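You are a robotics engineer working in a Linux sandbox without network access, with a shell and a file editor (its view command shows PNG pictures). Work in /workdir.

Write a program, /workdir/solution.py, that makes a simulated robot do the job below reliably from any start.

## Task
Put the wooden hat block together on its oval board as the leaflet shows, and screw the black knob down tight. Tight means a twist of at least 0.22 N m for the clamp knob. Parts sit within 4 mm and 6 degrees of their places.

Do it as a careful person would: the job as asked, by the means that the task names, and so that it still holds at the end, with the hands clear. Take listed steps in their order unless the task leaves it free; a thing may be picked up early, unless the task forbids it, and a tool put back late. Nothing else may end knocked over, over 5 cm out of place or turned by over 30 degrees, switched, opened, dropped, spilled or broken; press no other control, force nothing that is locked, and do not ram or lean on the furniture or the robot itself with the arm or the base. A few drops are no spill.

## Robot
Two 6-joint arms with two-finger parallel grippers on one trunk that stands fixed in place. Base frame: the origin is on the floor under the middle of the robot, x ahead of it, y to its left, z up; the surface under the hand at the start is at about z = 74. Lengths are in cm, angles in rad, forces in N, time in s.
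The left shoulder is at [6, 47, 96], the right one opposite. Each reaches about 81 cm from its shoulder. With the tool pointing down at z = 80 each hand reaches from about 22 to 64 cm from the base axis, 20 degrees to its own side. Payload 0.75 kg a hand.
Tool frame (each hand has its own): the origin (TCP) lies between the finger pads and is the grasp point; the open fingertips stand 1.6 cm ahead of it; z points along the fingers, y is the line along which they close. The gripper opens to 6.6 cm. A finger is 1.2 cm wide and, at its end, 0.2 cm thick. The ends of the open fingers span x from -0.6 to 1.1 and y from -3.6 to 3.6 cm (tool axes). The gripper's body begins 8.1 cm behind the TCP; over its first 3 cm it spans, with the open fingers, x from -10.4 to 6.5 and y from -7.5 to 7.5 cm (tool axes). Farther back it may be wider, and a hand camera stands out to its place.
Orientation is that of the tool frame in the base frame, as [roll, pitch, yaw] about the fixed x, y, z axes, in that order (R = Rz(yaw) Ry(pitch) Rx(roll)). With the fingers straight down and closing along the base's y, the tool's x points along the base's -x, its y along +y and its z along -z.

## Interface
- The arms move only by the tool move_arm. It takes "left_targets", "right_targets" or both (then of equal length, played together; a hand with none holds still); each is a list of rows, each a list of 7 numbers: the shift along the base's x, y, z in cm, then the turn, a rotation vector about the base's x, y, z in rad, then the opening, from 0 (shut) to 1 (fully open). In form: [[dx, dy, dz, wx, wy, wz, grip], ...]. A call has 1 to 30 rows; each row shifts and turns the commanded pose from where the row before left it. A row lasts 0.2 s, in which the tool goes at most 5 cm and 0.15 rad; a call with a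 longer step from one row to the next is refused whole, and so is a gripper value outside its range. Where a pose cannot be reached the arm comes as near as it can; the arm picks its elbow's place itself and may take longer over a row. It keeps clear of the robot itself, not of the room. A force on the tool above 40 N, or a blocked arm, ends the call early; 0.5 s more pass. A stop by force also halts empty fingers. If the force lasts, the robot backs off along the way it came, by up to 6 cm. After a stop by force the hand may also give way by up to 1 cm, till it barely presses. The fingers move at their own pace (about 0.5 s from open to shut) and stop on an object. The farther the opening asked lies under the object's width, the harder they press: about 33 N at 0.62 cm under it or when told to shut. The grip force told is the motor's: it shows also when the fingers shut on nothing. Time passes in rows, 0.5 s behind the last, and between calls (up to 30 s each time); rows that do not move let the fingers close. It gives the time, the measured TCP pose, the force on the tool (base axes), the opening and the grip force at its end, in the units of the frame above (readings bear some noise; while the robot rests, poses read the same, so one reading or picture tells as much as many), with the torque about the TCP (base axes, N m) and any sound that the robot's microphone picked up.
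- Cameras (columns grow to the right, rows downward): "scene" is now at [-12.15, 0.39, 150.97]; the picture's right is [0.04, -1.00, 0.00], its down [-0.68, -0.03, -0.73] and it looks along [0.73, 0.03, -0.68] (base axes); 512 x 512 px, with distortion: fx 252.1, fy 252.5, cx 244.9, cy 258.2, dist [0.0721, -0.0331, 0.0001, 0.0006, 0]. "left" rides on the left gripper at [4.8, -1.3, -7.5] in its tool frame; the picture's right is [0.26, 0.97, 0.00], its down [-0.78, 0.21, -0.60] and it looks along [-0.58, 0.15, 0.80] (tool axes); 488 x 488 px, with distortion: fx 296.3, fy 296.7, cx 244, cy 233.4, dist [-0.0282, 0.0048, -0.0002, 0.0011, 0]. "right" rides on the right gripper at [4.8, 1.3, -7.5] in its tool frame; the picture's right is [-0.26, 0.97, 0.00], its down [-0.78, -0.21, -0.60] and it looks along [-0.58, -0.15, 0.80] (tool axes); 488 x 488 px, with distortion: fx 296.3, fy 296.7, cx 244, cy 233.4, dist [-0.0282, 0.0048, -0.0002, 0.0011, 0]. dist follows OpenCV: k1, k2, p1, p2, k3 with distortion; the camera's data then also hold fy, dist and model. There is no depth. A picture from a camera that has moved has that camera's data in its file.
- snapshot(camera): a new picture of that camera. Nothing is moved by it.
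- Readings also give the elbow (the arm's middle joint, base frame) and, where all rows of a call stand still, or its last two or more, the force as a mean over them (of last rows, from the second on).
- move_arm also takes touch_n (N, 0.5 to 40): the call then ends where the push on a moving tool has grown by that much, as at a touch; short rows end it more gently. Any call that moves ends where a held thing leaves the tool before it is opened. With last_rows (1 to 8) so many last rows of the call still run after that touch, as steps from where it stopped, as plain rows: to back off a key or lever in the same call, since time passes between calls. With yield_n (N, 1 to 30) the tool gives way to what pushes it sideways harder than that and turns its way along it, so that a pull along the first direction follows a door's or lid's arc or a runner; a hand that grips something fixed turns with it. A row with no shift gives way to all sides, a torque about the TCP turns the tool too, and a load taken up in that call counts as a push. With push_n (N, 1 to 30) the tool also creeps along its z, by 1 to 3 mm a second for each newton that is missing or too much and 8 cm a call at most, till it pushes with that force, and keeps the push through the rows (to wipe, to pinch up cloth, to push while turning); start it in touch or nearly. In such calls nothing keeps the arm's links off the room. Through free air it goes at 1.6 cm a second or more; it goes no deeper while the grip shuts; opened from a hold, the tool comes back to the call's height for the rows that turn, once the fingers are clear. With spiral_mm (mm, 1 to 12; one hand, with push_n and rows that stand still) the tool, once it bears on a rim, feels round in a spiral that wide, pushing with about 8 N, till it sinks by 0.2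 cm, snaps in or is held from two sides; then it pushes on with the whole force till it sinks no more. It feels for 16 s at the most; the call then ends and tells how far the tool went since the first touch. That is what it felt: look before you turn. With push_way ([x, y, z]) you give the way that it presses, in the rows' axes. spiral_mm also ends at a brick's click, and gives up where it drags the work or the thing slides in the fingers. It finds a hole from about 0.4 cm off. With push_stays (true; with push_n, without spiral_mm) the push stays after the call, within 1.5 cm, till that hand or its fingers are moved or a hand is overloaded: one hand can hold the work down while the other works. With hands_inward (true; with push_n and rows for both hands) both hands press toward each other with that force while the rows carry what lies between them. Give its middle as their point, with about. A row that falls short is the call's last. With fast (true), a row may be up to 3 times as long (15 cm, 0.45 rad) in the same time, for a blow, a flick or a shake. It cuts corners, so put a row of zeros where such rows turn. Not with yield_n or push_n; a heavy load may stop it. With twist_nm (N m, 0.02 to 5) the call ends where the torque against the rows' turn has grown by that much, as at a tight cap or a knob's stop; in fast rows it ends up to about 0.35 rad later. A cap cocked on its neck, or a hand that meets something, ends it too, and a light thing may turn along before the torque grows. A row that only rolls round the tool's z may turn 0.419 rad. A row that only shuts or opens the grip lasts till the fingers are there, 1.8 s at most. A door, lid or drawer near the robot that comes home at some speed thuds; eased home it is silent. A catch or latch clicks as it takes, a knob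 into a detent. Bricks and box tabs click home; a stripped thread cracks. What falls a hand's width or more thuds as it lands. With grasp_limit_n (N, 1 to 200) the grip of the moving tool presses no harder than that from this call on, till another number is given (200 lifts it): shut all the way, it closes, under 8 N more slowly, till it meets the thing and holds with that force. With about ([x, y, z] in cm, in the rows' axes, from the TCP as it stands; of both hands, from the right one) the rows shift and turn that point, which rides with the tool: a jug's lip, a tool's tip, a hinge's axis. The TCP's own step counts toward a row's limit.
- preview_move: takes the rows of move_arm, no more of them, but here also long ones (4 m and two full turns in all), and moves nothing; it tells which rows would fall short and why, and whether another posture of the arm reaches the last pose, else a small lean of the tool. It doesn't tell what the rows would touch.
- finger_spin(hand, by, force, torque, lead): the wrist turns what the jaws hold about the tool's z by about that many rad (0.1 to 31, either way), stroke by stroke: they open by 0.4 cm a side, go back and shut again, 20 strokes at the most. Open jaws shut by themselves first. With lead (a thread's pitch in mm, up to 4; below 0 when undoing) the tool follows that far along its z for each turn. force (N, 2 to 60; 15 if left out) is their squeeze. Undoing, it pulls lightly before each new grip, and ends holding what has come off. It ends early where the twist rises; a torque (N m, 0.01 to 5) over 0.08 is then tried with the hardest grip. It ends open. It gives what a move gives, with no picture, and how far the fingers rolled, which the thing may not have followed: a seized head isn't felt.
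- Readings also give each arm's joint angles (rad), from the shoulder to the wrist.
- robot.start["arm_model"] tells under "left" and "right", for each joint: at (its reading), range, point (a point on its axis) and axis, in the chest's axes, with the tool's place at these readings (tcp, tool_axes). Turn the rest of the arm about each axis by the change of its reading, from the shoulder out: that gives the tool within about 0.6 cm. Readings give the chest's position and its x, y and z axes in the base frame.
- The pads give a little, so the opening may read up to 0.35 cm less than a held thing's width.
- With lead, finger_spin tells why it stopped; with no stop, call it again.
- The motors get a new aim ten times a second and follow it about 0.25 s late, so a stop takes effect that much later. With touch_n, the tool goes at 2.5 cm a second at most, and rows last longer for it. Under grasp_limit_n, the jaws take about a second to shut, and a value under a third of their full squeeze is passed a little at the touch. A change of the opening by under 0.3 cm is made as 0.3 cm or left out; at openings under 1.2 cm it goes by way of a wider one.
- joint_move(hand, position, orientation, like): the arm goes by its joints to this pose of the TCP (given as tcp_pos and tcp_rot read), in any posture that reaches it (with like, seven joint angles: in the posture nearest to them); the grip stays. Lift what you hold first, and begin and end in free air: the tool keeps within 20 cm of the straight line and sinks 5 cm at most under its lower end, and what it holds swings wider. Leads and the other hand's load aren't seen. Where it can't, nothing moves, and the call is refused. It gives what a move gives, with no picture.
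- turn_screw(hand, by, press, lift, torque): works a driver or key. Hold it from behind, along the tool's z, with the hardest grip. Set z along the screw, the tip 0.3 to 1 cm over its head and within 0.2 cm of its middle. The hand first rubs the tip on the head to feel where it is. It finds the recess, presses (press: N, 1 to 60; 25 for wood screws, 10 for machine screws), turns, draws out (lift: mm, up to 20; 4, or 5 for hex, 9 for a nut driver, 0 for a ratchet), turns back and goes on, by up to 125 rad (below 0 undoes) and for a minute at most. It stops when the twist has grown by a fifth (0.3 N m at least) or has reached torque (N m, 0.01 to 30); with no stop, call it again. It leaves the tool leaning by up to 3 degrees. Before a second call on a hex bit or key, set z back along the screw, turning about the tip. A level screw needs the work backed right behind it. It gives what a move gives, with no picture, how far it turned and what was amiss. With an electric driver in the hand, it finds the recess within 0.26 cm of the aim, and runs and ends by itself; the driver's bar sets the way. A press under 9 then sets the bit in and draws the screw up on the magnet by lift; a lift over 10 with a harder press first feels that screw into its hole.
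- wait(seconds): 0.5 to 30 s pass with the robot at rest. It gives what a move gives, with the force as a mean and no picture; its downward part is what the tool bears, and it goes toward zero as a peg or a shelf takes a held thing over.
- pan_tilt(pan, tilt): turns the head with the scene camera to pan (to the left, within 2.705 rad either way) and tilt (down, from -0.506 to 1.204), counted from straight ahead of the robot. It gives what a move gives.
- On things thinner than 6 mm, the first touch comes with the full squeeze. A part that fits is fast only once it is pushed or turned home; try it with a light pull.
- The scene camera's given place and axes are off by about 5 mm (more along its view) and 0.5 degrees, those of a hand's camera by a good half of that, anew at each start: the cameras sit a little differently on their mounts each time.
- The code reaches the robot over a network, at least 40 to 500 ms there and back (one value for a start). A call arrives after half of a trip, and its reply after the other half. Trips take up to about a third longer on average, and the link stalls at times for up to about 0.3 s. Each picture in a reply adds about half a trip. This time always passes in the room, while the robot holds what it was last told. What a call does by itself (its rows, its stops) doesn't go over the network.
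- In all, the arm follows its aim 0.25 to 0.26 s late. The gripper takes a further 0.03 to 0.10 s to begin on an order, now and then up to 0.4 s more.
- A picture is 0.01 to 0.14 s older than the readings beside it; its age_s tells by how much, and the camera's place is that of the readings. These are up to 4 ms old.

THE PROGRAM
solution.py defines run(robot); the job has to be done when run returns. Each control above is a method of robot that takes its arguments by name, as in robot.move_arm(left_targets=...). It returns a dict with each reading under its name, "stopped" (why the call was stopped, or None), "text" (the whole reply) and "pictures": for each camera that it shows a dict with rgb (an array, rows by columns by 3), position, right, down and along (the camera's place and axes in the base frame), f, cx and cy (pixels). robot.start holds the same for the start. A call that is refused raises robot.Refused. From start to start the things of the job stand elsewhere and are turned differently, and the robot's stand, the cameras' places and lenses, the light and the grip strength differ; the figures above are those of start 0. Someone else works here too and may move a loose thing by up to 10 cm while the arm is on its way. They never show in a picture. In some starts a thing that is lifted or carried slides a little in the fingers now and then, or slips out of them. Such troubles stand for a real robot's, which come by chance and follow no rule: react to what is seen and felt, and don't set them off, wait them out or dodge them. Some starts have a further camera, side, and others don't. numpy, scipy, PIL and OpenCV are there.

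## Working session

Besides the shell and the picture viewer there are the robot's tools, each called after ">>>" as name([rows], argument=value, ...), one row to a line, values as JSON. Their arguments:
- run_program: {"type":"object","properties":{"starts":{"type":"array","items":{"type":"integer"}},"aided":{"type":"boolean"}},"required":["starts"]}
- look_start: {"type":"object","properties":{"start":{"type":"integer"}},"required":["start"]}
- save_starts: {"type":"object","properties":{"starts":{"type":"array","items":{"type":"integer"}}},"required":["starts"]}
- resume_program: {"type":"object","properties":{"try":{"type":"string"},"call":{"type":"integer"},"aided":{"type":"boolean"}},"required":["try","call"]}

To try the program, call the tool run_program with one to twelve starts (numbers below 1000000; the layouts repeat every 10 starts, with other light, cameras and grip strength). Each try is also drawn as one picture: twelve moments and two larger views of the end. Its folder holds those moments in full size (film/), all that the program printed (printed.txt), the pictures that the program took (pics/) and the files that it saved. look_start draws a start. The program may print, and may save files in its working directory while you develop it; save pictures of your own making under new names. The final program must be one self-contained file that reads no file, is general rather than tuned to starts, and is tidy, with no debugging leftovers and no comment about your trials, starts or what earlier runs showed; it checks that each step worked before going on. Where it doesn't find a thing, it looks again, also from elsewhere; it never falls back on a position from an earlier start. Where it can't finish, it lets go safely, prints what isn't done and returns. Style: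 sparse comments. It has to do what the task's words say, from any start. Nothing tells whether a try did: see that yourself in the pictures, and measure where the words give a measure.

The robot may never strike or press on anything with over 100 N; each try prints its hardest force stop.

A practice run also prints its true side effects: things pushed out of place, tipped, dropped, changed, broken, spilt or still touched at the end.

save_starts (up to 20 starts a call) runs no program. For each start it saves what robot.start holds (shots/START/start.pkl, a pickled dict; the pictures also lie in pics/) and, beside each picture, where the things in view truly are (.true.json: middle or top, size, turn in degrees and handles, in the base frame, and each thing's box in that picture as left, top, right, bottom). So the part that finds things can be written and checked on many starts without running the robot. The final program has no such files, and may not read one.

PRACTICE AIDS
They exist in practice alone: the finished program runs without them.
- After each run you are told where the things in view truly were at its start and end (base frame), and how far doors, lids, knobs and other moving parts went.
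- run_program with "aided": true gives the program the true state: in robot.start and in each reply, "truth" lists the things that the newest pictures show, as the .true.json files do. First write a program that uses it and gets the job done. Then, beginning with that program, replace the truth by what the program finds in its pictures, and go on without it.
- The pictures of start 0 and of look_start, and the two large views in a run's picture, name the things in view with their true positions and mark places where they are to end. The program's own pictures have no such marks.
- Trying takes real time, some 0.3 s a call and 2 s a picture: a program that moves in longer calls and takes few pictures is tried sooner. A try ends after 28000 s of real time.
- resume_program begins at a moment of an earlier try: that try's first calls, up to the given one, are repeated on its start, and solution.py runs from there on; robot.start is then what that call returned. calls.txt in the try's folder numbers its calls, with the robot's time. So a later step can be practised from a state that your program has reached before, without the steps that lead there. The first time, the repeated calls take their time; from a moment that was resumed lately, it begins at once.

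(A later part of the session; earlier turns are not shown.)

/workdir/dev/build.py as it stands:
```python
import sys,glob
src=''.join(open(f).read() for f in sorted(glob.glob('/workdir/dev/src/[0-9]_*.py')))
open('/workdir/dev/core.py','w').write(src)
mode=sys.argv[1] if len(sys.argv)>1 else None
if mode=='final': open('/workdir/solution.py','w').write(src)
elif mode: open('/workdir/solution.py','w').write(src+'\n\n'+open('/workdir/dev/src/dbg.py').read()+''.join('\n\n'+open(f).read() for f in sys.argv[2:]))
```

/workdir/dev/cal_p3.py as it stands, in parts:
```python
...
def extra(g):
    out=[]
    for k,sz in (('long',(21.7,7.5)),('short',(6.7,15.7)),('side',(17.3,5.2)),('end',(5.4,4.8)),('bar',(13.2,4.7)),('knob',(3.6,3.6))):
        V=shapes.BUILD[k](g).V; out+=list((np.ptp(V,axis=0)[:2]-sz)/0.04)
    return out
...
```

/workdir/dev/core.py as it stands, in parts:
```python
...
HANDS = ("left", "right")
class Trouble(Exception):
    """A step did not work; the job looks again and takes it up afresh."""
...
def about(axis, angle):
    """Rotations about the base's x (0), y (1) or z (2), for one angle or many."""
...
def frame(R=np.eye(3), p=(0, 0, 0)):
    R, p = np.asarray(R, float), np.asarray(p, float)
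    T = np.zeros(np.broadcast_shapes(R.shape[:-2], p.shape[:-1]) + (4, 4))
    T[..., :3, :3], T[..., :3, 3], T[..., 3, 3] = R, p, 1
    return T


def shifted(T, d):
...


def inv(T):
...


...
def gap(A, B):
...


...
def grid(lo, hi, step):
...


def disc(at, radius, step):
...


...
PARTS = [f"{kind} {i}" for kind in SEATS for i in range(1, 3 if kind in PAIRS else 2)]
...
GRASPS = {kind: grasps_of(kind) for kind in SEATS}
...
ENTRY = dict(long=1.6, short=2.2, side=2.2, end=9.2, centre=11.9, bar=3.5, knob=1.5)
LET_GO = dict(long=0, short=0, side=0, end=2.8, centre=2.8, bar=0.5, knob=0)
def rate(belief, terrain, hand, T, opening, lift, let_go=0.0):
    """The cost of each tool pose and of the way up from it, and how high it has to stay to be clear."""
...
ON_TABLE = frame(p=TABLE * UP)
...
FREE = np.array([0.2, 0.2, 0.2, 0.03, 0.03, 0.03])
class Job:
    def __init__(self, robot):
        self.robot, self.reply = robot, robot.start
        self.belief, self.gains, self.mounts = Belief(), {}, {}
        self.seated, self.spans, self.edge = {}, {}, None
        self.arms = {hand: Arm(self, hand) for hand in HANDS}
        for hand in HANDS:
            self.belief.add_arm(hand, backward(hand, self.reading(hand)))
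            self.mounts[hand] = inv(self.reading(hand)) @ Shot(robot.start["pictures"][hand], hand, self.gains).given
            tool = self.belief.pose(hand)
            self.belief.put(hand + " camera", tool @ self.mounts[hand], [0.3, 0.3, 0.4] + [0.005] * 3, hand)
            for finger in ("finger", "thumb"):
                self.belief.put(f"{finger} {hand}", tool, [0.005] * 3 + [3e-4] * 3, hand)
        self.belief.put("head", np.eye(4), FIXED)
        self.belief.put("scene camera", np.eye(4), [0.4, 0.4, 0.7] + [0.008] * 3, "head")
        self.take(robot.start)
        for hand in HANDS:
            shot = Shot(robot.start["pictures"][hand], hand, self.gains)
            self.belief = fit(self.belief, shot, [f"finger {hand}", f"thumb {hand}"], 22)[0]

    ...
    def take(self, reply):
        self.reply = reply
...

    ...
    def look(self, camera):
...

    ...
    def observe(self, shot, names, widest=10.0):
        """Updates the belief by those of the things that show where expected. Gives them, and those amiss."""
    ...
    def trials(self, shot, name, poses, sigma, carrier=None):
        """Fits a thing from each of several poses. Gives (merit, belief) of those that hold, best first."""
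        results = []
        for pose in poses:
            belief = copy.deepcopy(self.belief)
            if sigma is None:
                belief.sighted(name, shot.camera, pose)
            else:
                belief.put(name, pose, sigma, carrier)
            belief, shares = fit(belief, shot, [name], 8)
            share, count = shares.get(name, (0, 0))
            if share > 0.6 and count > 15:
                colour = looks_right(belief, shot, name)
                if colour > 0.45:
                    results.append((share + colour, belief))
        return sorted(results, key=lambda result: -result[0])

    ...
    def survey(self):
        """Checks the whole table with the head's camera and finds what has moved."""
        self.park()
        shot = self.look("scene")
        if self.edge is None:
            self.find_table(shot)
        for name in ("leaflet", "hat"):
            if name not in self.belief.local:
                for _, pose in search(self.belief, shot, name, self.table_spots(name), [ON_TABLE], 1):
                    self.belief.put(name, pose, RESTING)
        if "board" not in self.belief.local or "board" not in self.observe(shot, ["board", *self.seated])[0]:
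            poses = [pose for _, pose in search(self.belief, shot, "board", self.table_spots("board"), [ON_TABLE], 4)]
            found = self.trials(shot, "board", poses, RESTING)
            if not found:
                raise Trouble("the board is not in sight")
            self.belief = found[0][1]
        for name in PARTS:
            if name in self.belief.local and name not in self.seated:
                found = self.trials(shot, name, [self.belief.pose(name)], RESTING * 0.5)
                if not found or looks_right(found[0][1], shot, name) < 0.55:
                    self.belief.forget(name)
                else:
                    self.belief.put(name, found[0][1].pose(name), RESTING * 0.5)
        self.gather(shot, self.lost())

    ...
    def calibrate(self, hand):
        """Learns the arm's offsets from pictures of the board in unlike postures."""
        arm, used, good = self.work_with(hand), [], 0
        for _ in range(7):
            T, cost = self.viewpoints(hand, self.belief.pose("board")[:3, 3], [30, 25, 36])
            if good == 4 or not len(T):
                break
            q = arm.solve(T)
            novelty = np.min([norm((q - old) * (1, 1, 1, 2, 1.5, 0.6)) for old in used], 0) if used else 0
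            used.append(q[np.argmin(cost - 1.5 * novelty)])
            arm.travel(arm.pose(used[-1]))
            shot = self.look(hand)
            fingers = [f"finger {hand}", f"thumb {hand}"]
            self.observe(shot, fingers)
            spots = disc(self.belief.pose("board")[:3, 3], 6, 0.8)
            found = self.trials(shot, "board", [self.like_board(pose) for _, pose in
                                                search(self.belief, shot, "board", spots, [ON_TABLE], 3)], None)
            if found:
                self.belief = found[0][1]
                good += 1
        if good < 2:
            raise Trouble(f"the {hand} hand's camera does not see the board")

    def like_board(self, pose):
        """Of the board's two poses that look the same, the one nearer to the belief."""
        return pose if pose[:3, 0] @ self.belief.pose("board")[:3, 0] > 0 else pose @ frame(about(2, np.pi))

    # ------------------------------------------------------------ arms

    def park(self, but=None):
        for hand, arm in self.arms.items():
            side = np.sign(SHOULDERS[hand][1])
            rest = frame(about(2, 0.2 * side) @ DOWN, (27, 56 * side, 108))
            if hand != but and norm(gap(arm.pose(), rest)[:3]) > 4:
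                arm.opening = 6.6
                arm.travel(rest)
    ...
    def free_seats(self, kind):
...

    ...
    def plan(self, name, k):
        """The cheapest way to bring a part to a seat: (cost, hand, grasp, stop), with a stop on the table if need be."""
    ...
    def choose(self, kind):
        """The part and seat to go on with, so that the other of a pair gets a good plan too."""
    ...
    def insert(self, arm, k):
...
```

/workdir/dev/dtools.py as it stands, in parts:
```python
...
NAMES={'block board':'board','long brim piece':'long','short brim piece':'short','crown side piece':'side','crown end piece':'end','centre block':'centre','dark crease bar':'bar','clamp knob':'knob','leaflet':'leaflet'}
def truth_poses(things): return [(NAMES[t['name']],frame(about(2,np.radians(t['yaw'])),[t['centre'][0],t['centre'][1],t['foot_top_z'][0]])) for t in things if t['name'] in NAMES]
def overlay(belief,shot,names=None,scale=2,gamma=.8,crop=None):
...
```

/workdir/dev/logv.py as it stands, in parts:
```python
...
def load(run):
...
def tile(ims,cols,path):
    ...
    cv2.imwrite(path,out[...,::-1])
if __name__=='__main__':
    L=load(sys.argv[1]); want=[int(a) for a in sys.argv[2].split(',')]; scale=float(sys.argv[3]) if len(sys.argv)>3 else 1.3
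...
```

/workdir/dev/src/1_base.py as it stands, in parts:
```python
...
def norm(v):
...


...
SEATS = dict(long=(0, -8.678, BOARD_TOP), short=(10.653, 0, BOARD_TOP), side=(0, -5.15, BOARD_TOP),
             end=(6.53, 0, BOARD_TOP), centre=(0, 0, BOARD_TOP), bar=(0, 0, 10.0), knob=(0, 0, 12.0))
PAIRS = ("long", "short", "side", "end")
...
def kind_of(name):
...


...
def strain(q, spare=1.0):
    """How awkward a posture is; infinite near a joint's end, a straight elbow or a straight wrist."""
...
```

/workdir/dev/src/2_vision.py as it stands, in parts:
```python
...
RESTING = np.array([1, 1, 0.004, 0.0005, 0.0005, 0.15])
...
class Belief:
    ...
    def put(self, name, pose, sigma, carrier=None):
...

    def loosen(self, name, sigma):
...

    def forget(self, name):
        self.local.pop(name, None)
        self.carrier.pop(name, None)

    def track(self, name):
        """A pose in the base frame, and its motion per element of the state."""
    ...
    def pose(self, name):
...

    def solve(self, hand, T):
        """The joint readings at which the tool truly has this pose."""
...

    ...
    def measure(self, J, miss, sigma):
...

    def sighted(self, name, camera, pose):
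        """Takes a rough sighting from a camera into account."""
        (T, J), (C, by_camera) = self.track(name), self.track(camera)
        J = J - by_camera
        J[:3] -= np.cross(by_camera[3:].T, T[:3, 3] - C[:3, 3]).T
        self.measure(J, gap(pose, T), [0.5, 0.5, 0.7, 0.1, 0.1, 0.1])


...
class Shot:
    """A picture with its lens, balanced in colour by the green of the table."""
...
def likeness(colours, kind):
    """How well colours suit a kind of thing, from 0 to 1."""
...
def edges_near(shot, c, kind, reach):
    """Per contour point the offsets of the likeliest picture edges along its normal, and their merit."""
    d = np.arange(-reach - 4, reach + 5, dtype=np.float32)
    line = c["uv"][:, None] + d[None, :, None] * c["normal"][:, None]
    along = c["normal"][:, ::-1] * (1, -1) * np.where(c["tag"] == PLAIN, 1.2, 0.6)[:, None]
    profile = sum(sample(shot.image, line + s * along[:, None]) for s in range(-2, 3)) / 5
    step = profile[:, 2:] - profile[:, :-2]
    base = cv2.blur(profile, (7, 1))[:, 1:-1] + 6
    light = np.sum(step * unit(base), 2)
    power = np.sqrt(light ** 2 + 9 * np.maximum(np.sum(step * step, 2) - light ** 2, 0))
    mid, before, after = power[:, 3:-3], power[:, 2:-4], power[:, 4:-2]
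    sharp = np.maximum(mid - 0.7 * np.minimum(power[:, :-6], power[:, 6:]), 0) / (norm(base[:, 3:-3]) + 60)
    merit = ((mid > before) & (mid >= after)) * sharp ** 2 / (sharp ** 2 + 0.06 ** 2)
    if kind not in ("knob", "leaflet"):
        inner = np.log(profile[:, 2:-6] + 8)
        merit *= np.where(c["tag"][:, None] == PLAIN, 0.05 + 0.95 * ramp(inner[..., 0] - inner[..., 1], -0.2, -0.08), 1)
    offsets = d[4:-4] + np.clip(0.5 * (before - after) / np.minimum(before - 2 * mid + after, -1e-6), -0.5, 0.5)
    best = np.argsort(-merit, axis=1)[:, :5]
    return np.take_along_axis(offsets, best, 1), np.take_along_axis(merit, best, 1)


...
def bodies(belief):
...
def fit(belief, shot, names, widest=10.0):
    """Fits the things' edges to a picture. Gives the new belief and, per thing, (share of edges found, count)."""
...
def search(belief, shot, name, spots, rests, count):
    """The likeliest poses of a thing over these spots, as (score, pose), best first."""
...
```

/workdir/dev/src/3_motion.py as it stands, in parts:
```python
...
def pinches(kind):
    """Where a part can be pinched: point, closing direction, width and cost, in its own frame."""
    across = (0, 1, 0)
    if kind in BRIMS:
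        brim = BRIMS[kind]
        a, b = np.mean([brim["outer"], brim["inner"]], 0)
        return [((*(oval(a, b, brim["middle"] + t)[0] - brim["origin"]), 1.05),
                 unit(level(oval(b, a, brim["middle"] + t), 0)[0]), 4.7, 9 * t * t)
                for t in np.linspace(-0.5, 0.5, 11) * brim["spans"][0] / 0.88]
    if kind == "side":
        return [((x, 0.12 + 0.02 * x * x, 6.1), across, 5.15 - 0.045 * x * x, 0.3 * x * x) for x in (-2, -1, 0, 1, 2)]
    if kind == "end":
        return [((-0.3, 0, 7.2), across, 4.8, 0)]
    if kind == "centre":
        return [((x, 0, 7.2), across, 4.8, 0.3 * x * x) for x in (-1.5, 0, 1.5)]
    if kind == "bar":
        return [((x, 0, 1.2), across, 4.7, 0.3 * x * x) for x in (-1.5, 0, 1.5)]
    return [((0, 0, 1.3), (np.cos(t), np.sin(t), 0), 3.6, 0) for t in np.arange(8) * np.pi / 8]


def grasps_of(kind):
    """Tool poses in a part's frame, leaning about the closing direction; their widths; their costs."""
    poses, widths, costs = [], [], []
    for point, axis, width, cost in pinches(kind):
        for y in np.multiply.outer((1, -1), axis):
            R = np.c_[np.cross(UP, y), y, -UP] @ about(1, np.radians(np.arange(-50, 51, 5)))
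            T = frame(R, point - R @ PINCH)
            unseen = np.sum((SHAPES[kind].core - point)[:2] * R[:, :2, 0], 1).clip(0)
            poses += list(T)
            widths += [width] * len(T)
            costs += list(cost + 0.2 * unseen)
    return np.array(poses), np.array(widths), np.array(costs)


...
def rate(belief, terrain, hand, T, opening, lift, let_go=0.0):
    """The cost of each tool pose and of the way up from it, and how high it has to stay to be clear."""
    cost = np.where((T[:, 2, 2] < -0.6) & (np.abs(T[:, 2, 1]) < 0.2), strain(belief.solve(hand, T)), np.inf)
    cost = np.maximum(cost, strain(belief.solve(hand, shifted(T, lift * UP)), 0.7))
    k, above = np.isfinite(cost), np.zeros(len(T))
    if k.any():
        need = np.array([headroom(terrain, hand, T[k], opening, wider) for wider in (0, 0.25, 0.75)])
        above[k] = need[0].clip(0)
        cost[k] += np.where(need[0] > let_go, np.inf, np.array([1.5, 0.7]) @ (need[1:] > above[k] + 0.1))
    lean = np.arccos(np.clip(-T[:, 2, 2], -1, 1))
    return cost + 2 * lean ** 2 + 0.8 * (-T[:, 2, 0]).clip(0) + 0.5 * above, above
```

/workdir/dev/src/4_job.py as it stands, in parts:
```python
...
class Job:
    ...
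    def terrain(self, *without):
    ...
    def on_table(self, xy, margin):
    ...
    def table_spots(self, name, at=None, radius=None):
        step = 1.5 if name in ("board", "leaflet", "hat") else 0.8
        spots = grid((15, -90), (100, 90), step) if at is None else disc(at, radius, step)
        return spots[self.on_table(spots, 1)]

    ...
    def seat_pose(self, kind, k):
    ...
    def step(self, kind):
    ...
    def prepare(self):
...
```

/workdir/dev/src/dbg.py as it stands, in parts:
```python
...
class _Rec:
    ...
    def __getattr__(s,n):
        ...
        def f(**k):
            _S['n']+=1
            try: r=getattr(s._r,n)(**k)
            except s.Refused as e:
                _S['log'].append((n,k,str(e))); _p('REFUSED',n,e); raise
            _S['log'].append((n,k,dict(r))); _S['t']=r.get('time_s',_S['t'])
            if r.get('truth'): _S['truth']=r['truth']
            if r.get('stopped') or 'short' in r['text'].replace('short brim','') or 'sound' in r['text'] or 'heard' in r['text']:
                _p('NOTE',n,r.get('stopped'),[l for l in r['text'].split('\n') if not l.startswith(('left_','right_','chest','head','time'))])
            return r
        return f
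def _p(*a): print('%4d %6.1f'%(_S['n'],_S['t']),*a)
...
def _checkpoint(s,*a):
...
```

View /tmp/v.png

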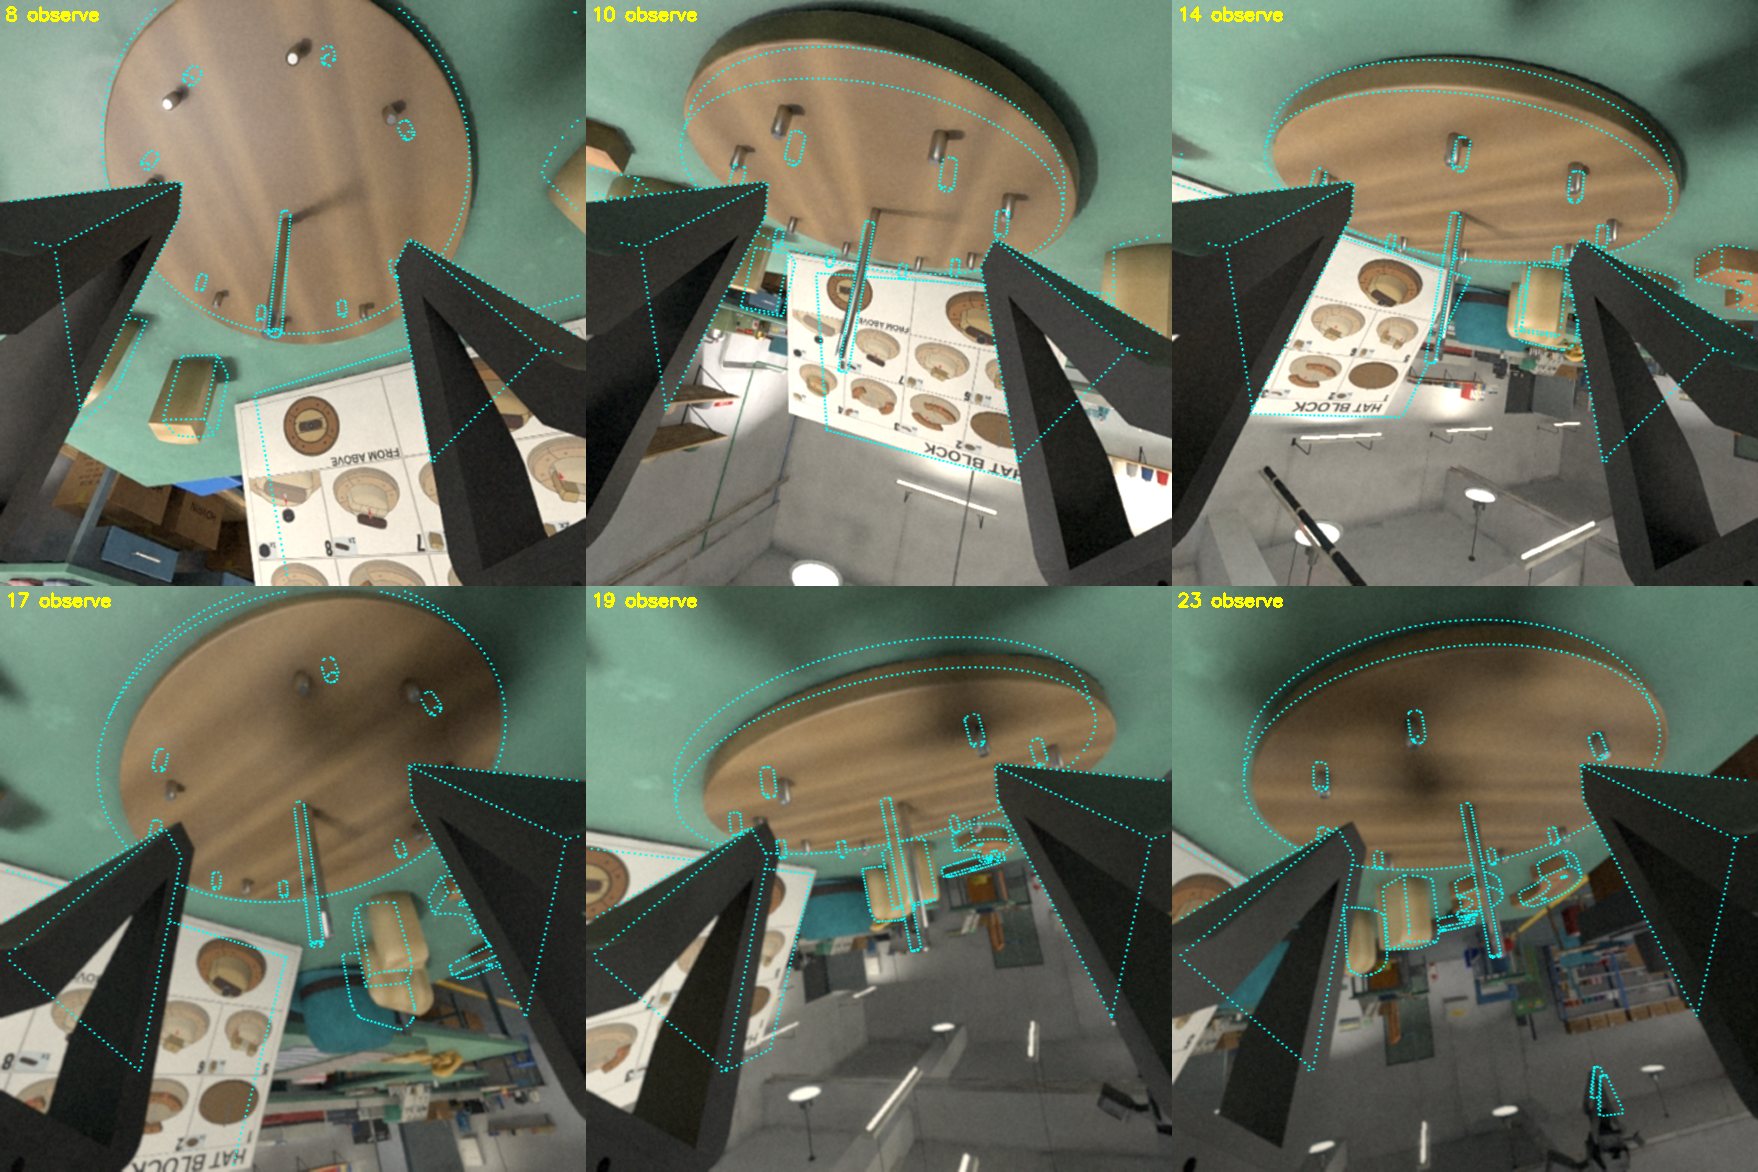

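```bash
cd /workdir; python - <<'EOF'
import re
p='dev/src/2_vision.py'; s=open(p).read()
s=s.replace('''    if kind not in ("knob", "leaflet"):
        inner = np.log(profile[:, 2:-6] + 8)
''','''    if kind in ("finger", "thumb"):
        merit *= likeness(profile[:, 2:-6], "knob") * (1 - 0.9 * likeness(profile[:, 6:-2], "knob"))
    elif kind not in ("knob", "leaflet"):
        inner = np.log(profile[:, 2:-6] + 8)
''')
s=s.replace('''    def sighted(self, name, camera, pose):
        """Takes a rough sighting from a camera into account."""
        (T, J), (C, by_camera) = self.track(name), self.track(camera)
        J = J - by_camera
        J[:3] -= np.cross(by_camera[3:].T, T[:3, 3] - C[:3, 3]).T
        self.measure(J, gap(pose, T), [0.5, 0.5, 0.7, 0.1, 0.1, 0.1])
''','''    def sighted(self, name, camera, seen):
        """Takes a thing's rough pose in a camera's frame into account."""
        for sigma in (0.3, 0.1):
            (T, J), (C, by_camera) = self.track(name), self.track(camera)
            J = J - by_camera
            J[:3] -= np.cross(by_camera[3:].T, T[:3, 3] - C[:3, 3]).T
            self.measure(J, gap(C @ seen, T), sigma * np.array([1, 1, 1, 0.07, 0.07, 0.07]))
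''')
open(p,'w').write(s)
p='dev/src/4_job.py'; s=open(p).read()
s=s.replace('''            if sigma is None:
                belief.sighted(name, shot.camera, pose)
            else:
                belief.put(name, pose, sigma, carrier)
''','''            belief.put(name, pose, sigma, carrier)
''')
s=s.replace('''        for hand in HANDS:
            shot = Shot(robot.start["pictures"][hand], hand, self.gains)
            self.belief = fit(self.belief, shot, [f"finger {hand}", f"thumb {hand}"], 22)[0]
''','''        for hand in HANDS:
            self.sight_fingers(Shot(robot.start["pictures"][hand], hand, self.gains), hand)
''')
a=s.index('            fingers = [f"finger {hand}"'); b=s.index('    # ------------------------------------------------------------ arms')
s=s[:a]+'''            if good == 0:
                self.sight_fingers(shot, hand)
            good += self.sight_board(shot, 0.55 if self.belief.spread("board")[5] > 0.04 else 0.15)
        if good < 2:
            raise Trouble(f"the {hand} hand's camera does not see the board")

    def sight_fingers(self, shot, hand):
        """Finds how a hand's camera sits, from the fingers in its picture."""
        results = []
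        for d in ((0, 0, 0), *np.eye(3) * 0.4, *np.eye(3) * -0.4):
            belief = copy.deepcopy(self.belief)
            belief.put(shot.camera, belief.pose(hand) @ shifted(self.mounts[hand], d), [0.3, 0.3, 0.4] + [0.005] * 3, hand)
            belief, shares = fit(belief, shot, [f"finger {hand}", f"thumb {hand}"], 14)
            results.append((sum(share for share, _ in shares.values()), belief))
        self.belief = max(results, key=lambda result: result[0])[1]

    def sight_board(self, shot, doubt):
        """Finds the board by its rim and pins, when its turn may be off by so much."""
        believed = self.belief.pose("board")
        spots = [pose[:3, 3] for _, pose in search(self.belief, shot, "board", disc(believed[:3, 3], 6, 0.8), [ON_TABLE], 1)]
        poses = [frame(about(2, turn) @ believed[:3, :3], spot) for spot in spots for turn in grid([-doubt], [doubt], 0.08)[:, 0]]
        found = self.trials(shot, "board", poses, RESTING * (1, 1, 1, 1, 1, 0.3))
        if not found or found[0][0] < 1.5:
            return False
        self.belief.sighted("board", shot.camera, inv(found[0][1].pose(shot.camera)) @ found[0][1].pose("board"))
        return "board" in self.observe(shot, ["board"])[0]

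'''+s[b:]
s=s.replace('''            self.belief = found[0][1]
        for name in PARTS:''','''            self.belief = found[0][1]
            self.belief.loosen("board", RESTING * (0.3, 0.3, 0, 0, 0, 2))
        for name in PARTS:''')
open(p,'w').write(s)
p='dev/src/2_vision.py'; s=open(p).read()
s=s.replace('''    def forget(self, name):''','''    def spread(self, name):
        return np.sqrt(self.P[self.slot[name], self.slot[name]])

    def forget(self, name):''')
open(p,'w').write(s)
p='dev/src/dbg.py'; s=open(p).read()
s=s.replace("""            if r.get('stopped') or 'short' in r['text'].replace('short brim','') or 'sound' in r['text'] or 'heard' in r['text']:
                _p('NOTE',n,r.get('stopped'),[l for l in r['text'].split('\\n') if not l.startswith(('left_','right_','chest','head','time'))])
""","""            extra=[l[:200] for l in r['text'].split('\\n') if l.strip() and not l.startswith(('left_','right_','chest','head','time')) and 'joints allow' not in l and n!='snapshot']
            if r.get('stopped') or extra: _p('NOTE',n,r.get('stopped'),extra[:4])
""")
open(p,'w').write(s)
EOF
python dev/build.py
cat > /tmp/t1.py <<'EOF'
import sys; sys.path.insert(0,'/workdir/dev')
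from logv import *
import core
L=load(9)['log']
print([l[:150] for l in L[1][2]['text'].split('\n') if not l.startswith(('left_','right_','chest','head','time'))])
class R:
    Refused=Exception
    def __init__(s): s.start=L[0][2]; s.i=0
    def snapshot(s,camera): return L[s.i][2]
r=R(); t=time.time(); job=Job(r); print('init',time.time()-t)
for h in HANDS: print(h,gap(job.belief.local[h+' camera'],job.mounts[h]))
job.park=lambda *a,**k:None
T0=job.trials
def tr(shot,name,poses,*a):
    f=T0(shot,name,poses,*a)
    if name=='board': print('   ',[ '%.2f@%.0f'%(m,np.degrees(np.arctan2(*b.pose(name)[1::-1,0]))) for m,b in f])
    return f
job.trials=tr
ims=[]; first={}
for i,(c,k,rep) in enumerate(L):
    r.i=i
    if c in('move_arm','pan_tilt'): job.take(rep)
    if c=='snapshot':
        t=time.time()
        if k['camera']=='scene': job.survey()
        else:
            h=k['camera']; shot=job.look(h)
            if h not in first: job.sight_fingers(shot,h); first[h]=1; print(h,gap(job.belief.local[h+' camera'],job.mounts[h]))
            ok=job.sight_board(shot,0.55 if job.belief.spread("board")[5] > 0.04 else 0.15)
            ims.append(overlay(job.belief,shot,scale=1.2)); print(ok,job.belief.offsets[h][:9])
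        B=job.belief.pose('board'); print(i,B[:3,3],np.degrees(np.arctan2(B[1,0],B[0,0])),'%.1fs'%(time.time()-t))
tile([ims[i] for i in (0,1,3,4,5,7)],3,'/tmp/v.png')
EOF
python /tmp/t1.py 2>&1 | cut -c1-220 | head -60
```

```text
["left joints allow a turn about the tool's z of: [3.665, -2.269]"]
init 0.2798168659210205
left [ 0.24  -0.015 -0.078  0.001  0.001 -0.002]
right [ 0.236 -0.094 -0.086 -0.002  0.001  0.002]
    ['1.76@157', '1.72@4']
6 [47.026  9.244 74.   ] 157.4972250232538 7.5s
left [ 0.231 -0.024 -0.073  0.     0.002 -0.002]
    ['1.75@171', '1.75@173', '1.75@169', '1.66@165', '1.66@162', '1.56@158', '1.43@-180']
True [ 0.009  0.004  0.001 -0.052  0.033 -0.013  0.996 -0.03   0.248]
8 [46.643  9.355 74.   ] 170.14024975209753 0.9s
    ['1.80@171', '1.79@169', '1.79@170', '1.70@166', '1.67@175', '1.65@-175', '1.65@-169', '1.63@179', '1.54@160', '1.52@147', '1.50@154', '1.49@-164']
True [ 0.009  0.001 -0.004 -0.05   0.04  -0.007  0.976 -0.023 -0.056]
10 [46.651  9.302 74.   ] 169.72250517726897 0.7s
    ['1.87@169', '1.87@170', '1.87@170', '1.82@172', '1.75@165']
True [ 0.009 -0.003  0.002 -0.048  0.04  -0.007  1.046 -0.13  -0.108]
12 [46.645  9.272 74.   ] 169.49290093640616 0.3s
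    ['1.76@167', '1.75@165', '1.71@170', '1.71@169', '1.63@172']
True [ 0.009 -0.007  0.004 -0.048  0.04  -0.006  1.096 -0.182 -0.186]
14 [46.624  9.275 74.   ] 169.35014072510063 0.4s
right [ 0.239 -0.078 -0.08  -0.001  0.     0.003]
    ['1.80@173', '1.80@171', '1.80@175', '1.73@167', '1.68@164']
True [-0.006  0.     0.     0.004 -0.023  0.056 -0.543 -0.37  -0.117]
17 [46.844  9.478 74.   ] 169.97266554224402 0.6s
    ['1.79@170', '1.78@170', '1.78@170', '1.74@169', '1.56@174']
True [-0.003 -0.003  0.002  0.002 -0.02   0.063 -0.458 -0.377 -0.318]
19 [46.85   9.498 74.   ] 169.8915153653399 0.4s
    ['1.63@170', '1.62@170', '1.62@170', '1.61@166', '1.49@174']
True [-0.005 -0.002  0.002  0.002 -0.019  0.059 -0.501 -0.282 -0.173]
21 [46.845  9.484 74.   ] 169.97179787116139 0.3s
    ['1.75@170', '1.75@170', '1.74@170', '1.61@174', '1.59@168']
True [-0.006 -0.001  0.002  0.001 -0.019  0.061 -0.529 -0.279 -0.104]
23 [46.84   9.484 74.   ] 169.97722351875734 0.4s
25 [46.863  9.493 74.   ] 169.9892083795834 0.4s
```

```bash
cd /workdir; python - <<'EOF'
p='dev/src/4_job.py'; s=open(p).read()
s=s.replace('''self.sight_board(shot, 0.55 if self.belief.spread("board")[5] > 0.04 else 0.15)''','''self.sight_board(shot, 1.5 if self.belief.spread("board")[5] > 0.2 else 0.24)''')
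open(p,'w').write(s)
EOF
python dev/build.py
cat >> /tmp/t1.py <<'EOF'
job.robot=None; del job.park, job.trials
pickle.dump(job,open('/tmp/job0.pkl','wb'))
EOF
python /tmp/t1.py >/dev/null; cat > /tmp/t2.py <<'EOF'
import sys; sys.path.insert(0,'/workdir/dev')
from logv import *
job=pickle.load(open('/tmp/job0.pkl','rb'))
for n in bodies(job.belief):
    T=job.belief.pose(n); print(n,T[:3,3].round(1),round(np.degrees(np.arctan2(T[1,0],T[0,0]))),end='; ')
print()
for name in ('end 2','long 1','side 2','centre 1'):
    kind=kind_of(name); G,w,own=GRASPS[kind]; terrain=job.terrain(name)
    for hand in HANDS:
        T=job.belief.pose(name)@G
        st=strain(job.belief.solve(hand,T)); c,ab=rate(job.belief,terrain,hand,T,min(6.6,w.max()+1.6),6)
        print(name,hand,'take reach',np.isfinite(st).sum(),'ok',np.isfinite(c).sum(),'of',len(G),'min above',ab[np.isfinite(st)].min(initial=9).round(2),end=' | ')
        for k in (0,1):
            T=job.seat_pose(kind,k)@G; st=strain(job.belief.solve(hand,T)); c2,ab=rate(job.belief,terrain,hand,T,w.max()+.7,ENTRY[kind]+3,LET_GO[kind])
            print('seat',k,np.isfinite(st).sum(),np.isfinite(c2).sum(),'both',np.isfinite(c+c2).sum(),end=' | ')
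        print()
EOF
python /tmp/t2.py; python -c "
import cv2; im=cv2.imread('/workdir/runs/009_start0/pics/034_scene.png'); cv2.imwrite('/tmp/v.png',cv2.resize(im,None,fx=2,fy=2,interpolation=cv2.INTER_CUBIC))"
```

```text
finger left [ 23.6  58.2 108.3] -164; thumb left [ 25.4  51.9 108.4] -164; finger right [ 29.2 -52.5 106.8] 171; thumb right [ 28.2 -59.  106.7] 171; leaflet [80.6 10.5 74. ] -88; board [46.9  9.5 74. ] 170; short 1 [43.4 38.3 74. ] -175; short 2 [ 41.6 -20.1  74. ] -177; side 1 [62.3 46.8 74. ] -95; long 1 [ 31.4 -21.7  74. ] -87; long 2 [31.8 38.3 74. ] -90; end 1 [53.7 31.1 74. ] -133; side 2 [ 52.1 -21.7  74. ] -74; bar 1 [49.5 58.7 74. ] 14; end 2 [ 62.8 -12.6  74. ] -23; centre 1 [ 41.9 -42.4  74. ] 81; knob 1 [44.8 50.4 74. ] 0; 
end 2 left take reach 0 ok 0 of 42 min above 9.0 | seat 0 35 31 both 0 | seat 1 20 17 both 0 | 
end 2 right take reach 0 ok 0 of 42 min above 9.0 | seat 0 0 0 both 0 | seat 1 0 0 both 0 | 
long 1 left take reach 5 ok 2 of 462 min above 0.0 | seat 0 249 235 both 0 | seat 1 168 156 both 1 | 
long 1 right take reach 397 ok 345 of 462 min above 0.0 | seat 0 0 0 both 0 | seat 1 122 110 both 107 | 
side 2 left take reach 0 ok 0 of 210 min above 9.0 | seat 0 150 39 both 0 | seat 1 117 36 both 0 | 
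side 2 right take reach 195 ok 195 of 210 min above 0.0 | seat 0 0 0 both 0 | seat 1 0 0 both 0 | 
centre 1 left take reach 0 ok 0 of 126 min above 9.0 | seat 0 81 66 both 0 | seat 1 81 66 both 0 | 
centre 1 right take reach 126 ok 126 of 126 min above 0.0 | seat 0 0 0 both 0 | seat 1 0 0 both 0 | 
```

View /tmp/v.png

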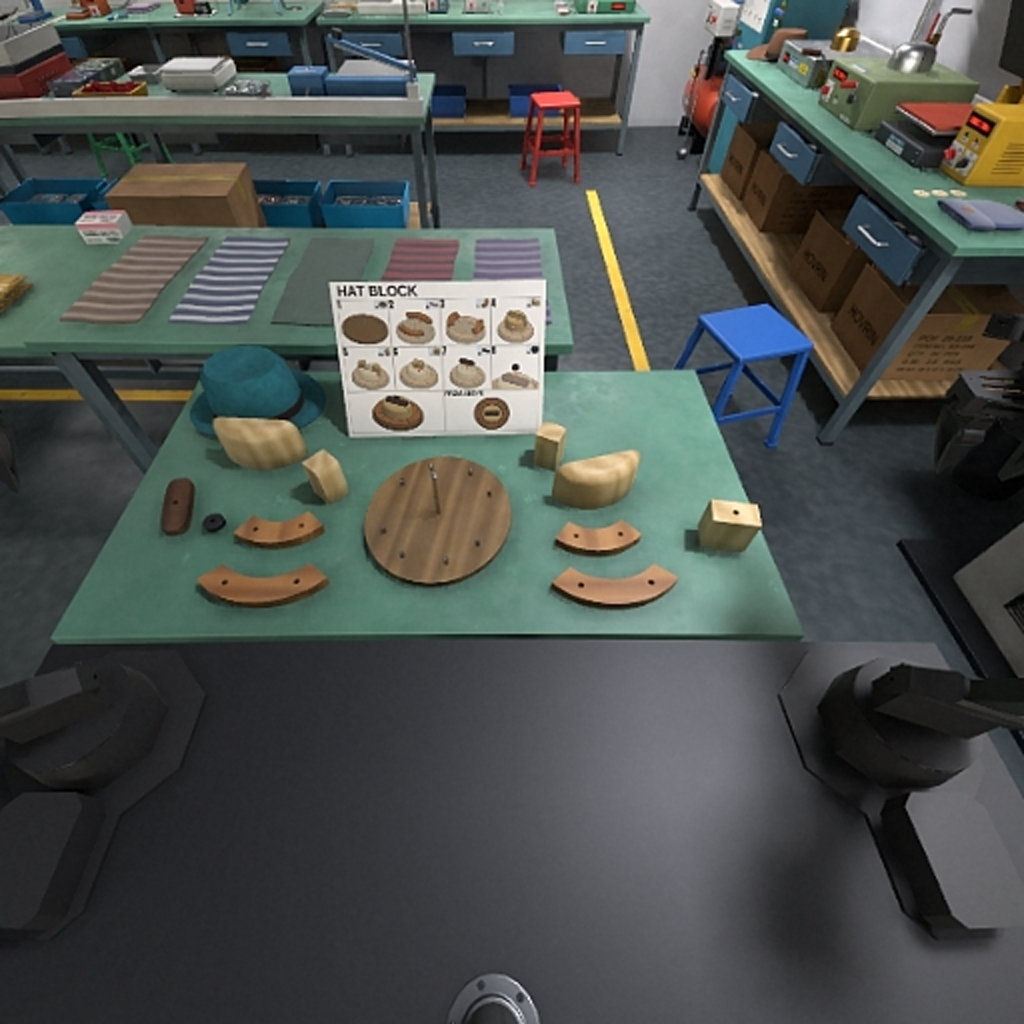

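```bash
cd /workdir; python - <<'EOF'
p='dev/src/3_motion.py'; s=open(p).read()
s=s.replace('''        return [((-0.3, 0, 7.2), across, 4.8, 0)]
''','''        return [((-0.3, 0, 7.2), across, 4.8, 0.5), ((-0.05, 0, 6.0), (1, 0, 0), 5.25, 0)]
''')
s=s.replace("np.radians(np.arange(-50, 51, 5))","np.radians(np.arange(-70, 71, 5))")
s=s.replace("(T[:, 2, 2] < -0.6)","(T[:, 2, 2] < -0.3)")
open(p,'w').write(s)
EOF
python dev/build.py; ls shots/0 shots/0/pics | head; python - <<'EOF'
import json,glob
d=json.load(open(glob.glob('/workdir/shots/0/pics/*scene*.true.json')[0])); print(type(d)); print(str(d)[:900])
EOF
cat > dev/plansim.py <<'EOF'
import sys; sys.path.insert(0,'/workdir/dev')
from logv import *
def world(start,rng=None):
    st=pickle.load(open(f'/workdir/shots/{start}/start.pkl','rb'))
    class R: Refused=Exception
    R.start=st; job=Job(R); 
    things={}
    for s in (start,start+10,start+20):
        for f in glob.glob(f'/workdir/shots/{s}/pics/*.true.json'):
            d=json.load(open(f)); d=d['things'] if isinstance(d,dict) else d
            for t in d:
                if t['name'] in NAMES and s==start or t['name'] in NAMES and not any(k[0]==t['name'] and norm(np.subtract(k[1:],t['centre'][:2]))<4 for k in things):
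                    if not any(k[0]==t['name'] and norm(np.subtract(k[1:],t['centre'][:2]))<4 for k in things): things[(t['name'],*t['centre'][:2])]=t
    cnt={}
    for kind,T in truth_poses(things.values()):
        cnt[kind]=cnt.get(kind,0)+1
        job.belief.put(kind if kind in('board','leaflet') else f'{kind} {cnt[kind]}',T,RESTING)
    job.edge=np.array([(-1,0,24),(1,0,-90),(0,1,-66),(0,-1,-50.)])
    return job
def yaw(T): return np.degrees(np.arctan2(T[1,0],T[0,0]))
if __name__=='__main__':
  for start in map(int,sys.argv[1:]):
    job=world(start); B=job.belief.pose('board'); out=[]; t=time.time()
    for kind in SEATS:
        n=0
        while sum(kind_of(x)==kind for x in job.seated)<(2 if kind in PAIRS else 1):
            try: name,k=job.choose(kind)
            except Trouble:
                name=[x for x in PARTS if kind_of(x)==kind and x not in job.seated][0]; k=job.free_seats(kind)[0]
                T=job.belief.pose(name) if name in job.belief.local else np.eye(4)
                out.append('NONE %s (%.0f %.0f %.0f)'%(name,*T[:2,3],yaw(T))); job.belief.put(name,job.seat_pose(kind,k),FREE,'board'); job.seated[name]=k; continue
            c,h,i,stop=job.plan(name,k); G=GRASPS[kind][0][i]
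            out.append('%s%s:%s%.1f/%d%s'%(kind[:2],name[-1],h[0],c,np.degrees(np.arccos(-G[2,2])),('x' if kind=='end' and abs(G[0,1])>.7 else '')+('' if stop is None else '>(%.0f %.0f)'%tuple(stop[:2,3]))))
            n+=1
            if stop is None or n>6: job.belief.put(name,job.seat_pose(kind,k),FREE,'board'); job.seated[name]=k
            else: job.belief.put(name,stop,RESTING)
    print(start,'board (%.0f %.0f %.0f)'%(*B[:2,3],yaw(B)),' '.join(out),'%.0fs'%(time.time()-t),flush=True)
EOF
(python dev/plansim.py 0 1 2 3 4 > /tmp/a.txt 2>&1 & python dev/plansim.py 5 6 7 8 9 > /tmp/b.txt 2>&1; wait); cat /tmp/a.txt /tmp/b.txt | cut -c1-420 | head -30
```

```text
shots/0:
pics
start.pkl

shots/0/pics:
000_left.json
000_left.png
000_left.true.json
000_right.json
000_right.png
<class 'dict'>
{'time_s': 0.0, 'things': [{'name': 'block board', 'centre': [46.6, 10.0, 80.8], 'size': [30.4, 27.4, 13.5], 'yaw': 170.0, 'tilt': 0, 'foot_top_z': [74.0, 87.5], 'box': [189, 270, 264, 337]}, {'name': 'long brim piece', 'centre': [31.6, 38.8, 75.1], 'size': [21.7, 7.5, 2.2], 'yaw': -90.0, 'tilt': 0, 'foot_top_z': [74.0, 76.2], 'box': [104, 321, 171, 345]}, {'name': 'long brim piece', 'centre': [31.0, -21.0, 75.1], 'size': [21.7, 7.5, 2.2], 'yaw': -87.0, 'tilt': 0, 'foot_top_z': [74.0, 76.2], 'box': [284, 329, 351, 354]}, {'name': 'short brim piece', 'centre': [43.1, 38.8, 75.1], 'size': [6.7, 15.7, 2.2], 'yaw': -174.0, 'tilt': 0, 'foot_top_z': [74.0, 76.2], 'box': [125, 294, 171, 314]}, {'name': 'short brim piece', 'centre': [41.2, -19.4, 75.1], 'size': [6.7, 15.7, 2.2], 'yaw': -177.0, 'tilt': 0, 'foot_top_z': [74.0, 76.2], 'box': [286, 305, 331, 325]}, {'name': 'crown side piece', 'cent
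0 board (47 10 170) lo2:r0.5/14 lo1:l0.5/0 sh2:r5.8/0>(38 -10) sh2:l2.6/35 sh1:l0.0/0 si2:r5.8/0>(41 -10) si2:l2.6/35 si1:l2.6/25 en2:r7.8/29x>(32 -4) en1:l2.9/14 en2:l1.7/14x ce1:r5.7/0>(32 -4) ce1:l1.5/4 ba1:l0.1/0 kn1:l0.0/0 12s
1 board (46 0 -90) lo2:r3.5/35 lo1:l0.2/4 sh1:l0.0/0 sh2:r0.0/0 si2:r3.8/35 si1:l2.2/29 en1:l6.6/35x>(44 22) en2:r1.2/10x en1:l1.0/4x ce1:r2.2/25 ba1:l0.6/19 kn1:l0.6/19 11s
2 board (42 6 -177) lo1:l0.3/10 lo2:r0.0/4 sh1:l0.6/14 sh2:r0.6/0 si1:l4.1/10 si2:r2.5/25 en2:r9.3/29>(32 -10) en2:l2.9/19 en1:l1.7/14x ce1:r4.2/45 ba1:l0.0/0 kn1:l0.1/4 5s
3 board (49 4 -91) lo1:l3.1/35 lo2:r0.3/10 sh2:r1.9/10 sh1:l0.0/0 si1:l5.8/10>(61 40) si2:r2.6/19 si1:l2.2/29 en1:l6.6/35x>(44 25) en2:r3.2/29x en1:l1.0/4x ce1:r6.4/0>(32 -10) ce1:l2.1/25 ba1:l0.5/14 kn1:l0.5/14 12s
4 board (46 0 -90) lo2:r3.5/29 lo1:l0.1/4 sh2:r0.0/0 sh1:l0.0/0 si1:l2.2/29 si2:r2.2/29 en1:l4.6/10x>(52 19) en2:r1.3/10x en1:l1.0/4x ce1:r2.2/25 ba1:l0.6/19 kn1:l0.6/19 9s
5 board (50 6 -88) lo1:l2.9/40 lo2:r0.5/14 sh2:r1.2/10 sh1:l0.0/0 si2:r6.6/10>(38 -10) si2:l2.6/35 si1:l2.2/19 en1:l4.8/35x NONE end 2 (69 6 29) ce1:r6.3/0>(35 -10) ce1:l2.1/25 ba1:l0.4/14 kn1:l0.4/14 10s
6 board (44 8 -91) lo1:l1.8/19 lo2:r1.1/10 sh1:l0.0/0 sh2:r0.0/4 si2:r3.5/40 si1:l2.2/29 en2:l3.7/29x en1:l2.1/0 ce1:r3.5/40 ba1:l0.0/0 kn1:l0.0/0 4s
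7 board (48 -3 177) lo1:l0.3/10 lo2:r0.2/10 sh1:l6.1/0>(35 16) sh1:r3.1/29 sh2:r0.0/0 si1:l6.1/0>(32 13) si2:r2.5/29 si1:r2.2/29 en1:l3.9/19x en2:r3.9/35x ce1:r2.3/25 ba1:l2.0/35 kn1:l1.2/25 6s
8 board (42 15 -91) lo2:l1.8/29 lo1:l0.5/10 sh2:r4.1/10>(35 -4) sh2:l0.2/10 sh1:l0.1/0 si2:r3.5/35 si1:l2.5/25 en2:r6.4/50 en1:l2.5/10 ce1:r5.2/0>(32 -4) ce1:l1.2/4 ba1:l0.0/0 kn1:l0.0/0 8s
9 board (50 15 -90) lo2:r5.3/0>(35 -10) lo2:l1.6/25 lo1:l0.0/0 sh2:r4.4/0>(38 -7) sh2:l0.6/19 sh1:l0.0/0 si2:r7.5/25>(35 -7) si2:l2.2/29 si1:l2.2/29 en2:r9.9/45x>(35 1) en1:l3.3/25 en2:l0.9/0x ce1:r5.2/4>(35 -1) ce1:l1.3/10 ba1:l0.0/0 kn1:l0.0/4 11s
```

```bash
cd /workdir; python - <<'EOF'
p='dev/src/4_job.py'; s=open(p).read()
s=s.replace("return spots[self.on_table(spots, 1)]","return spots[self.on_table(spots, -8 if name == \"hat\" else 1)]")
open(p,'w').write(s)
EOF
python dev/build.py; python /tmp/t1.py > /dev/null; python /tmp/t2.py | head -1 | cut -c150-330
cat > /tmp/x1.py <<'EOF'
def _main(robot):
    job=Job(robot); job.prepare()
    for kind in ('long','long','short'): job.step(kind)
    _checkpoint(job)
EOF
python dev/build.py dbg /tmp/x1.py
```

```text
 leaflet [80.6 10.5 74. ] -88; hat [80.6 52.5 74. ] 0; board [46.9  9.5 74. ] 170; short 1 [43.4 38.3 74. ] -175; short 2 [ 41.6 -20.1  74. ] -177; side 1 [62.3 46.8 74. ] -95; long
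```

>>> run_program(starts=[1], aided=true)

```text
start 1: the program ran to its end; ended at 314 s after 146 calls; force stops 0; side effects: none; picture: runs/010_start1/film.png
truly, at the start (base frame, cm): block board middle [45.5, 0.0, 80.8], turned -90.0 degrees; long brim piece middle [31.7, 31.0, 75.1], turned -87.0 degrees; long brim piece middle [31.3, -34.4, 75.1], turned -94.0 degrees; short brim piece middle [42.6, 27.8, 75.1], turned -170.0 degrees; short brim piece middle [43.4, -26.9, 75.1], turned -155.0 degrees; crown side piece middle [60.8, 36.3, 78.6], turned -85.0 degrees; crown side piece middle [73.2, -27.6, 78.6], turned 7.0 degrees; crown end piece middle [64.4, 10.4, 78.2], turned -104.0 degrees; crown end piece middle [57.5, -21.4, 78.2], turned -68.0 degrees; centre block middle [58.1, -32.6, 78.2], turned 152.0 degrees; dark crease bar middle [56.6, 21.3, 75.0], turned 2.0 degrees; clamp knob middle [50.8, 35.7, 75.0], turned -86.0 degrees
truly, at the end (base frame, cm): block board middle [45.5, 0.0, 80.8], turned -90.0 degrees; long brim piece middle [36.8, 0.0, 76.9], turned -90.0 degrees; long brim piece middle [54.3, 0.1, 76.9], turned 90.0 degrees; short brim piece middle [45.4, 10.7, 76.9], turned 90.0 degrees; short brim piece middle [43.4, -26.9, 75.1], turned -155.0 degrees; crown side piece middle [60.8, 36.3, 78.6], turned -85.0 degrees; crown side piece middle [73.2, -27.6, 78.6], turned 7.0 degrees; crown end piece middle [64.4, 10.4, 78.2], turned -104.0 degrees; crown end piece middle [57.5, -21.4, 78.2], turned -68.0 degrees; centre block middle [58.1, -32.6, 78.2], turned 152.0 degrees; dark crease bar middle [56.6, 21.3, 75.0], turned 2.0 degrees; clamp knob middle [50.8, 35.7, 75.0], turned -86.0 degrees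; leaflet middle [79.4, 0.0, 87.3], turned -89.0 degrees
 -3.  -4. -10.   0.]
 115  254.4   glide (-0.03 0.03 0.06 | 0.4 -0.2 0.0) F [1.4, 0.1, 3.0]
 116  256.0   grip 0.00 -> 4.67 20.8
 117  257.8   glide (-0.64 0.39 -1.36 | 1.2 1.4 0.1) F [1.0, -0.1, -5.5]
 118  257.8   observe left  short1:1.00/177 
 118  257.8   held short 1 w 4.67 in hand (-0.02 0.00 0.04 | 0.3 0.4 -0.1) slack (0.00 0.00 0.02 | -0.1 -0.0 0.0) miss 
 120  263.3   observe left  short1:1.00/177 
 120  263.3   held short 1 w 4.67 in hand (0.01 -0.00 0.00 | -0.0 -0.0 0.0) slack (0.00 0.00 0.00 | -0.0 -0.0 0.0) miss (0.45 0.32 3.61 | 0.8 -0.2 0.0)
 124  273.5   settle 4 (0.08 -0.30 0.17 | -0.2 -0.1 -0.1) lag [  0.   5. -10.   4.  -0.  -5.]
 125  273.5   observe left  short1:0.99/177 
 125  273.5   held short 1 w 4.67 in hand (-0.00 0.00 0.00 | -0.1 -0.0 0.0) slack (0.00 0.00 0.00 | -0.0 -0.0 0.0) miss (-0.29 -0.05 3.05 | -0.2 0.1 -0.1)
 129  283.7   settle 4 (0.12 -0.12 -0.04 | -0.0 -0.0 -0.2) lag [ -0.   4. -11.   3.   3.  -7.]
 130  283.7   observe left  short1:1.00/177 
 130  283.7   held short 1 w 4.67 in hand (0.00 -0.00 -0.00 | 0.0 -0.0 -0.0) slack (0.00 0.00 0.00 | -0.0 -0.0 0.0) miss (-0.06 -0.09 2.86 | -0.1 0.1 -0.1)
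 134  293.9   settle 4 (0.02 0.20 -0.16 | -0.1 0.1 -0.3) lag [ -1.   8. -17.   8.   0.  -8.]
 135  293.9   observe left  short1:0.99/177 
 135  293.9   held short 1 w 4.67 in hand (0.00 0.00 -0.00 | -0.0 0.0 -0.0) slack (0.00 0.00 0.00 | -0.0 -0.0 0.0) miss (0.23 0.03 2.73 | 0.2 0.0 -0.2)
 139  304.2   settle 4 (0.01 0.00 0.14 | -0.2 -0.3 0.2) lag [  0.   3. -12.   4.   2.  -8.]
 140  304.2   observe left  short1:0.99/177 
 140  304.2   held short 1 w 4.67 in hand (-0.00 -0.00 0.00 | 0.1 -0.0 -0.0) slack (0.00 0.00 0.00 | -0.0 -0.0 0.0) miss (0.03 -0.01 3.03 | -0.2 0.3 0.2)
 141  307.1   glide (-0.14 0.06 0.13 | -0.0 -0.1 -0.1) F [-2.8, 2.8, 2.6]
 142  308.9   glide (-0.05 0.02 0.49 | 0.0 -0.1 -0.0) F [-9.0, 6.2, 9.5]
 143  308.9   observe left  short1:0.98/161 board:1.00/31 long1:1.00/15 
 143  308.9   held short 1 w 4.67 in hand (-0.00 -0.00 -0.02 | 0.1 0.0 -0.1) slack (0.05 -0.02 -0.01 | -0.0 -0.1 0.1) miss (-0.01 -0.04 0.08 | -0.1 0.1 0.0)
 144  311.1   grip 5.50 -> 5.45 0.1
 145  313.3   glide (-0.51 0.44 -1.78 | 1.3 1.5 -0.3) F [1.0, -0.9, -4.5]
 146  313.3   observe left  board:1.00/41 long1:1.00/17 short1:0.98/155 
 146  313.3 SEATED long1(0.08 -0.01 0.08 | -0.2 -0.0 0.4) long2(-0.00 0.02 0.05 | -0.3 0.1 -0.1) short1(0.08 -0.01 0.08 | -0.1 -0.4 -0.2)
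 146  313.3 CHECKPOINT () real 289
 146  313.3 END real 289 cpu 22
```

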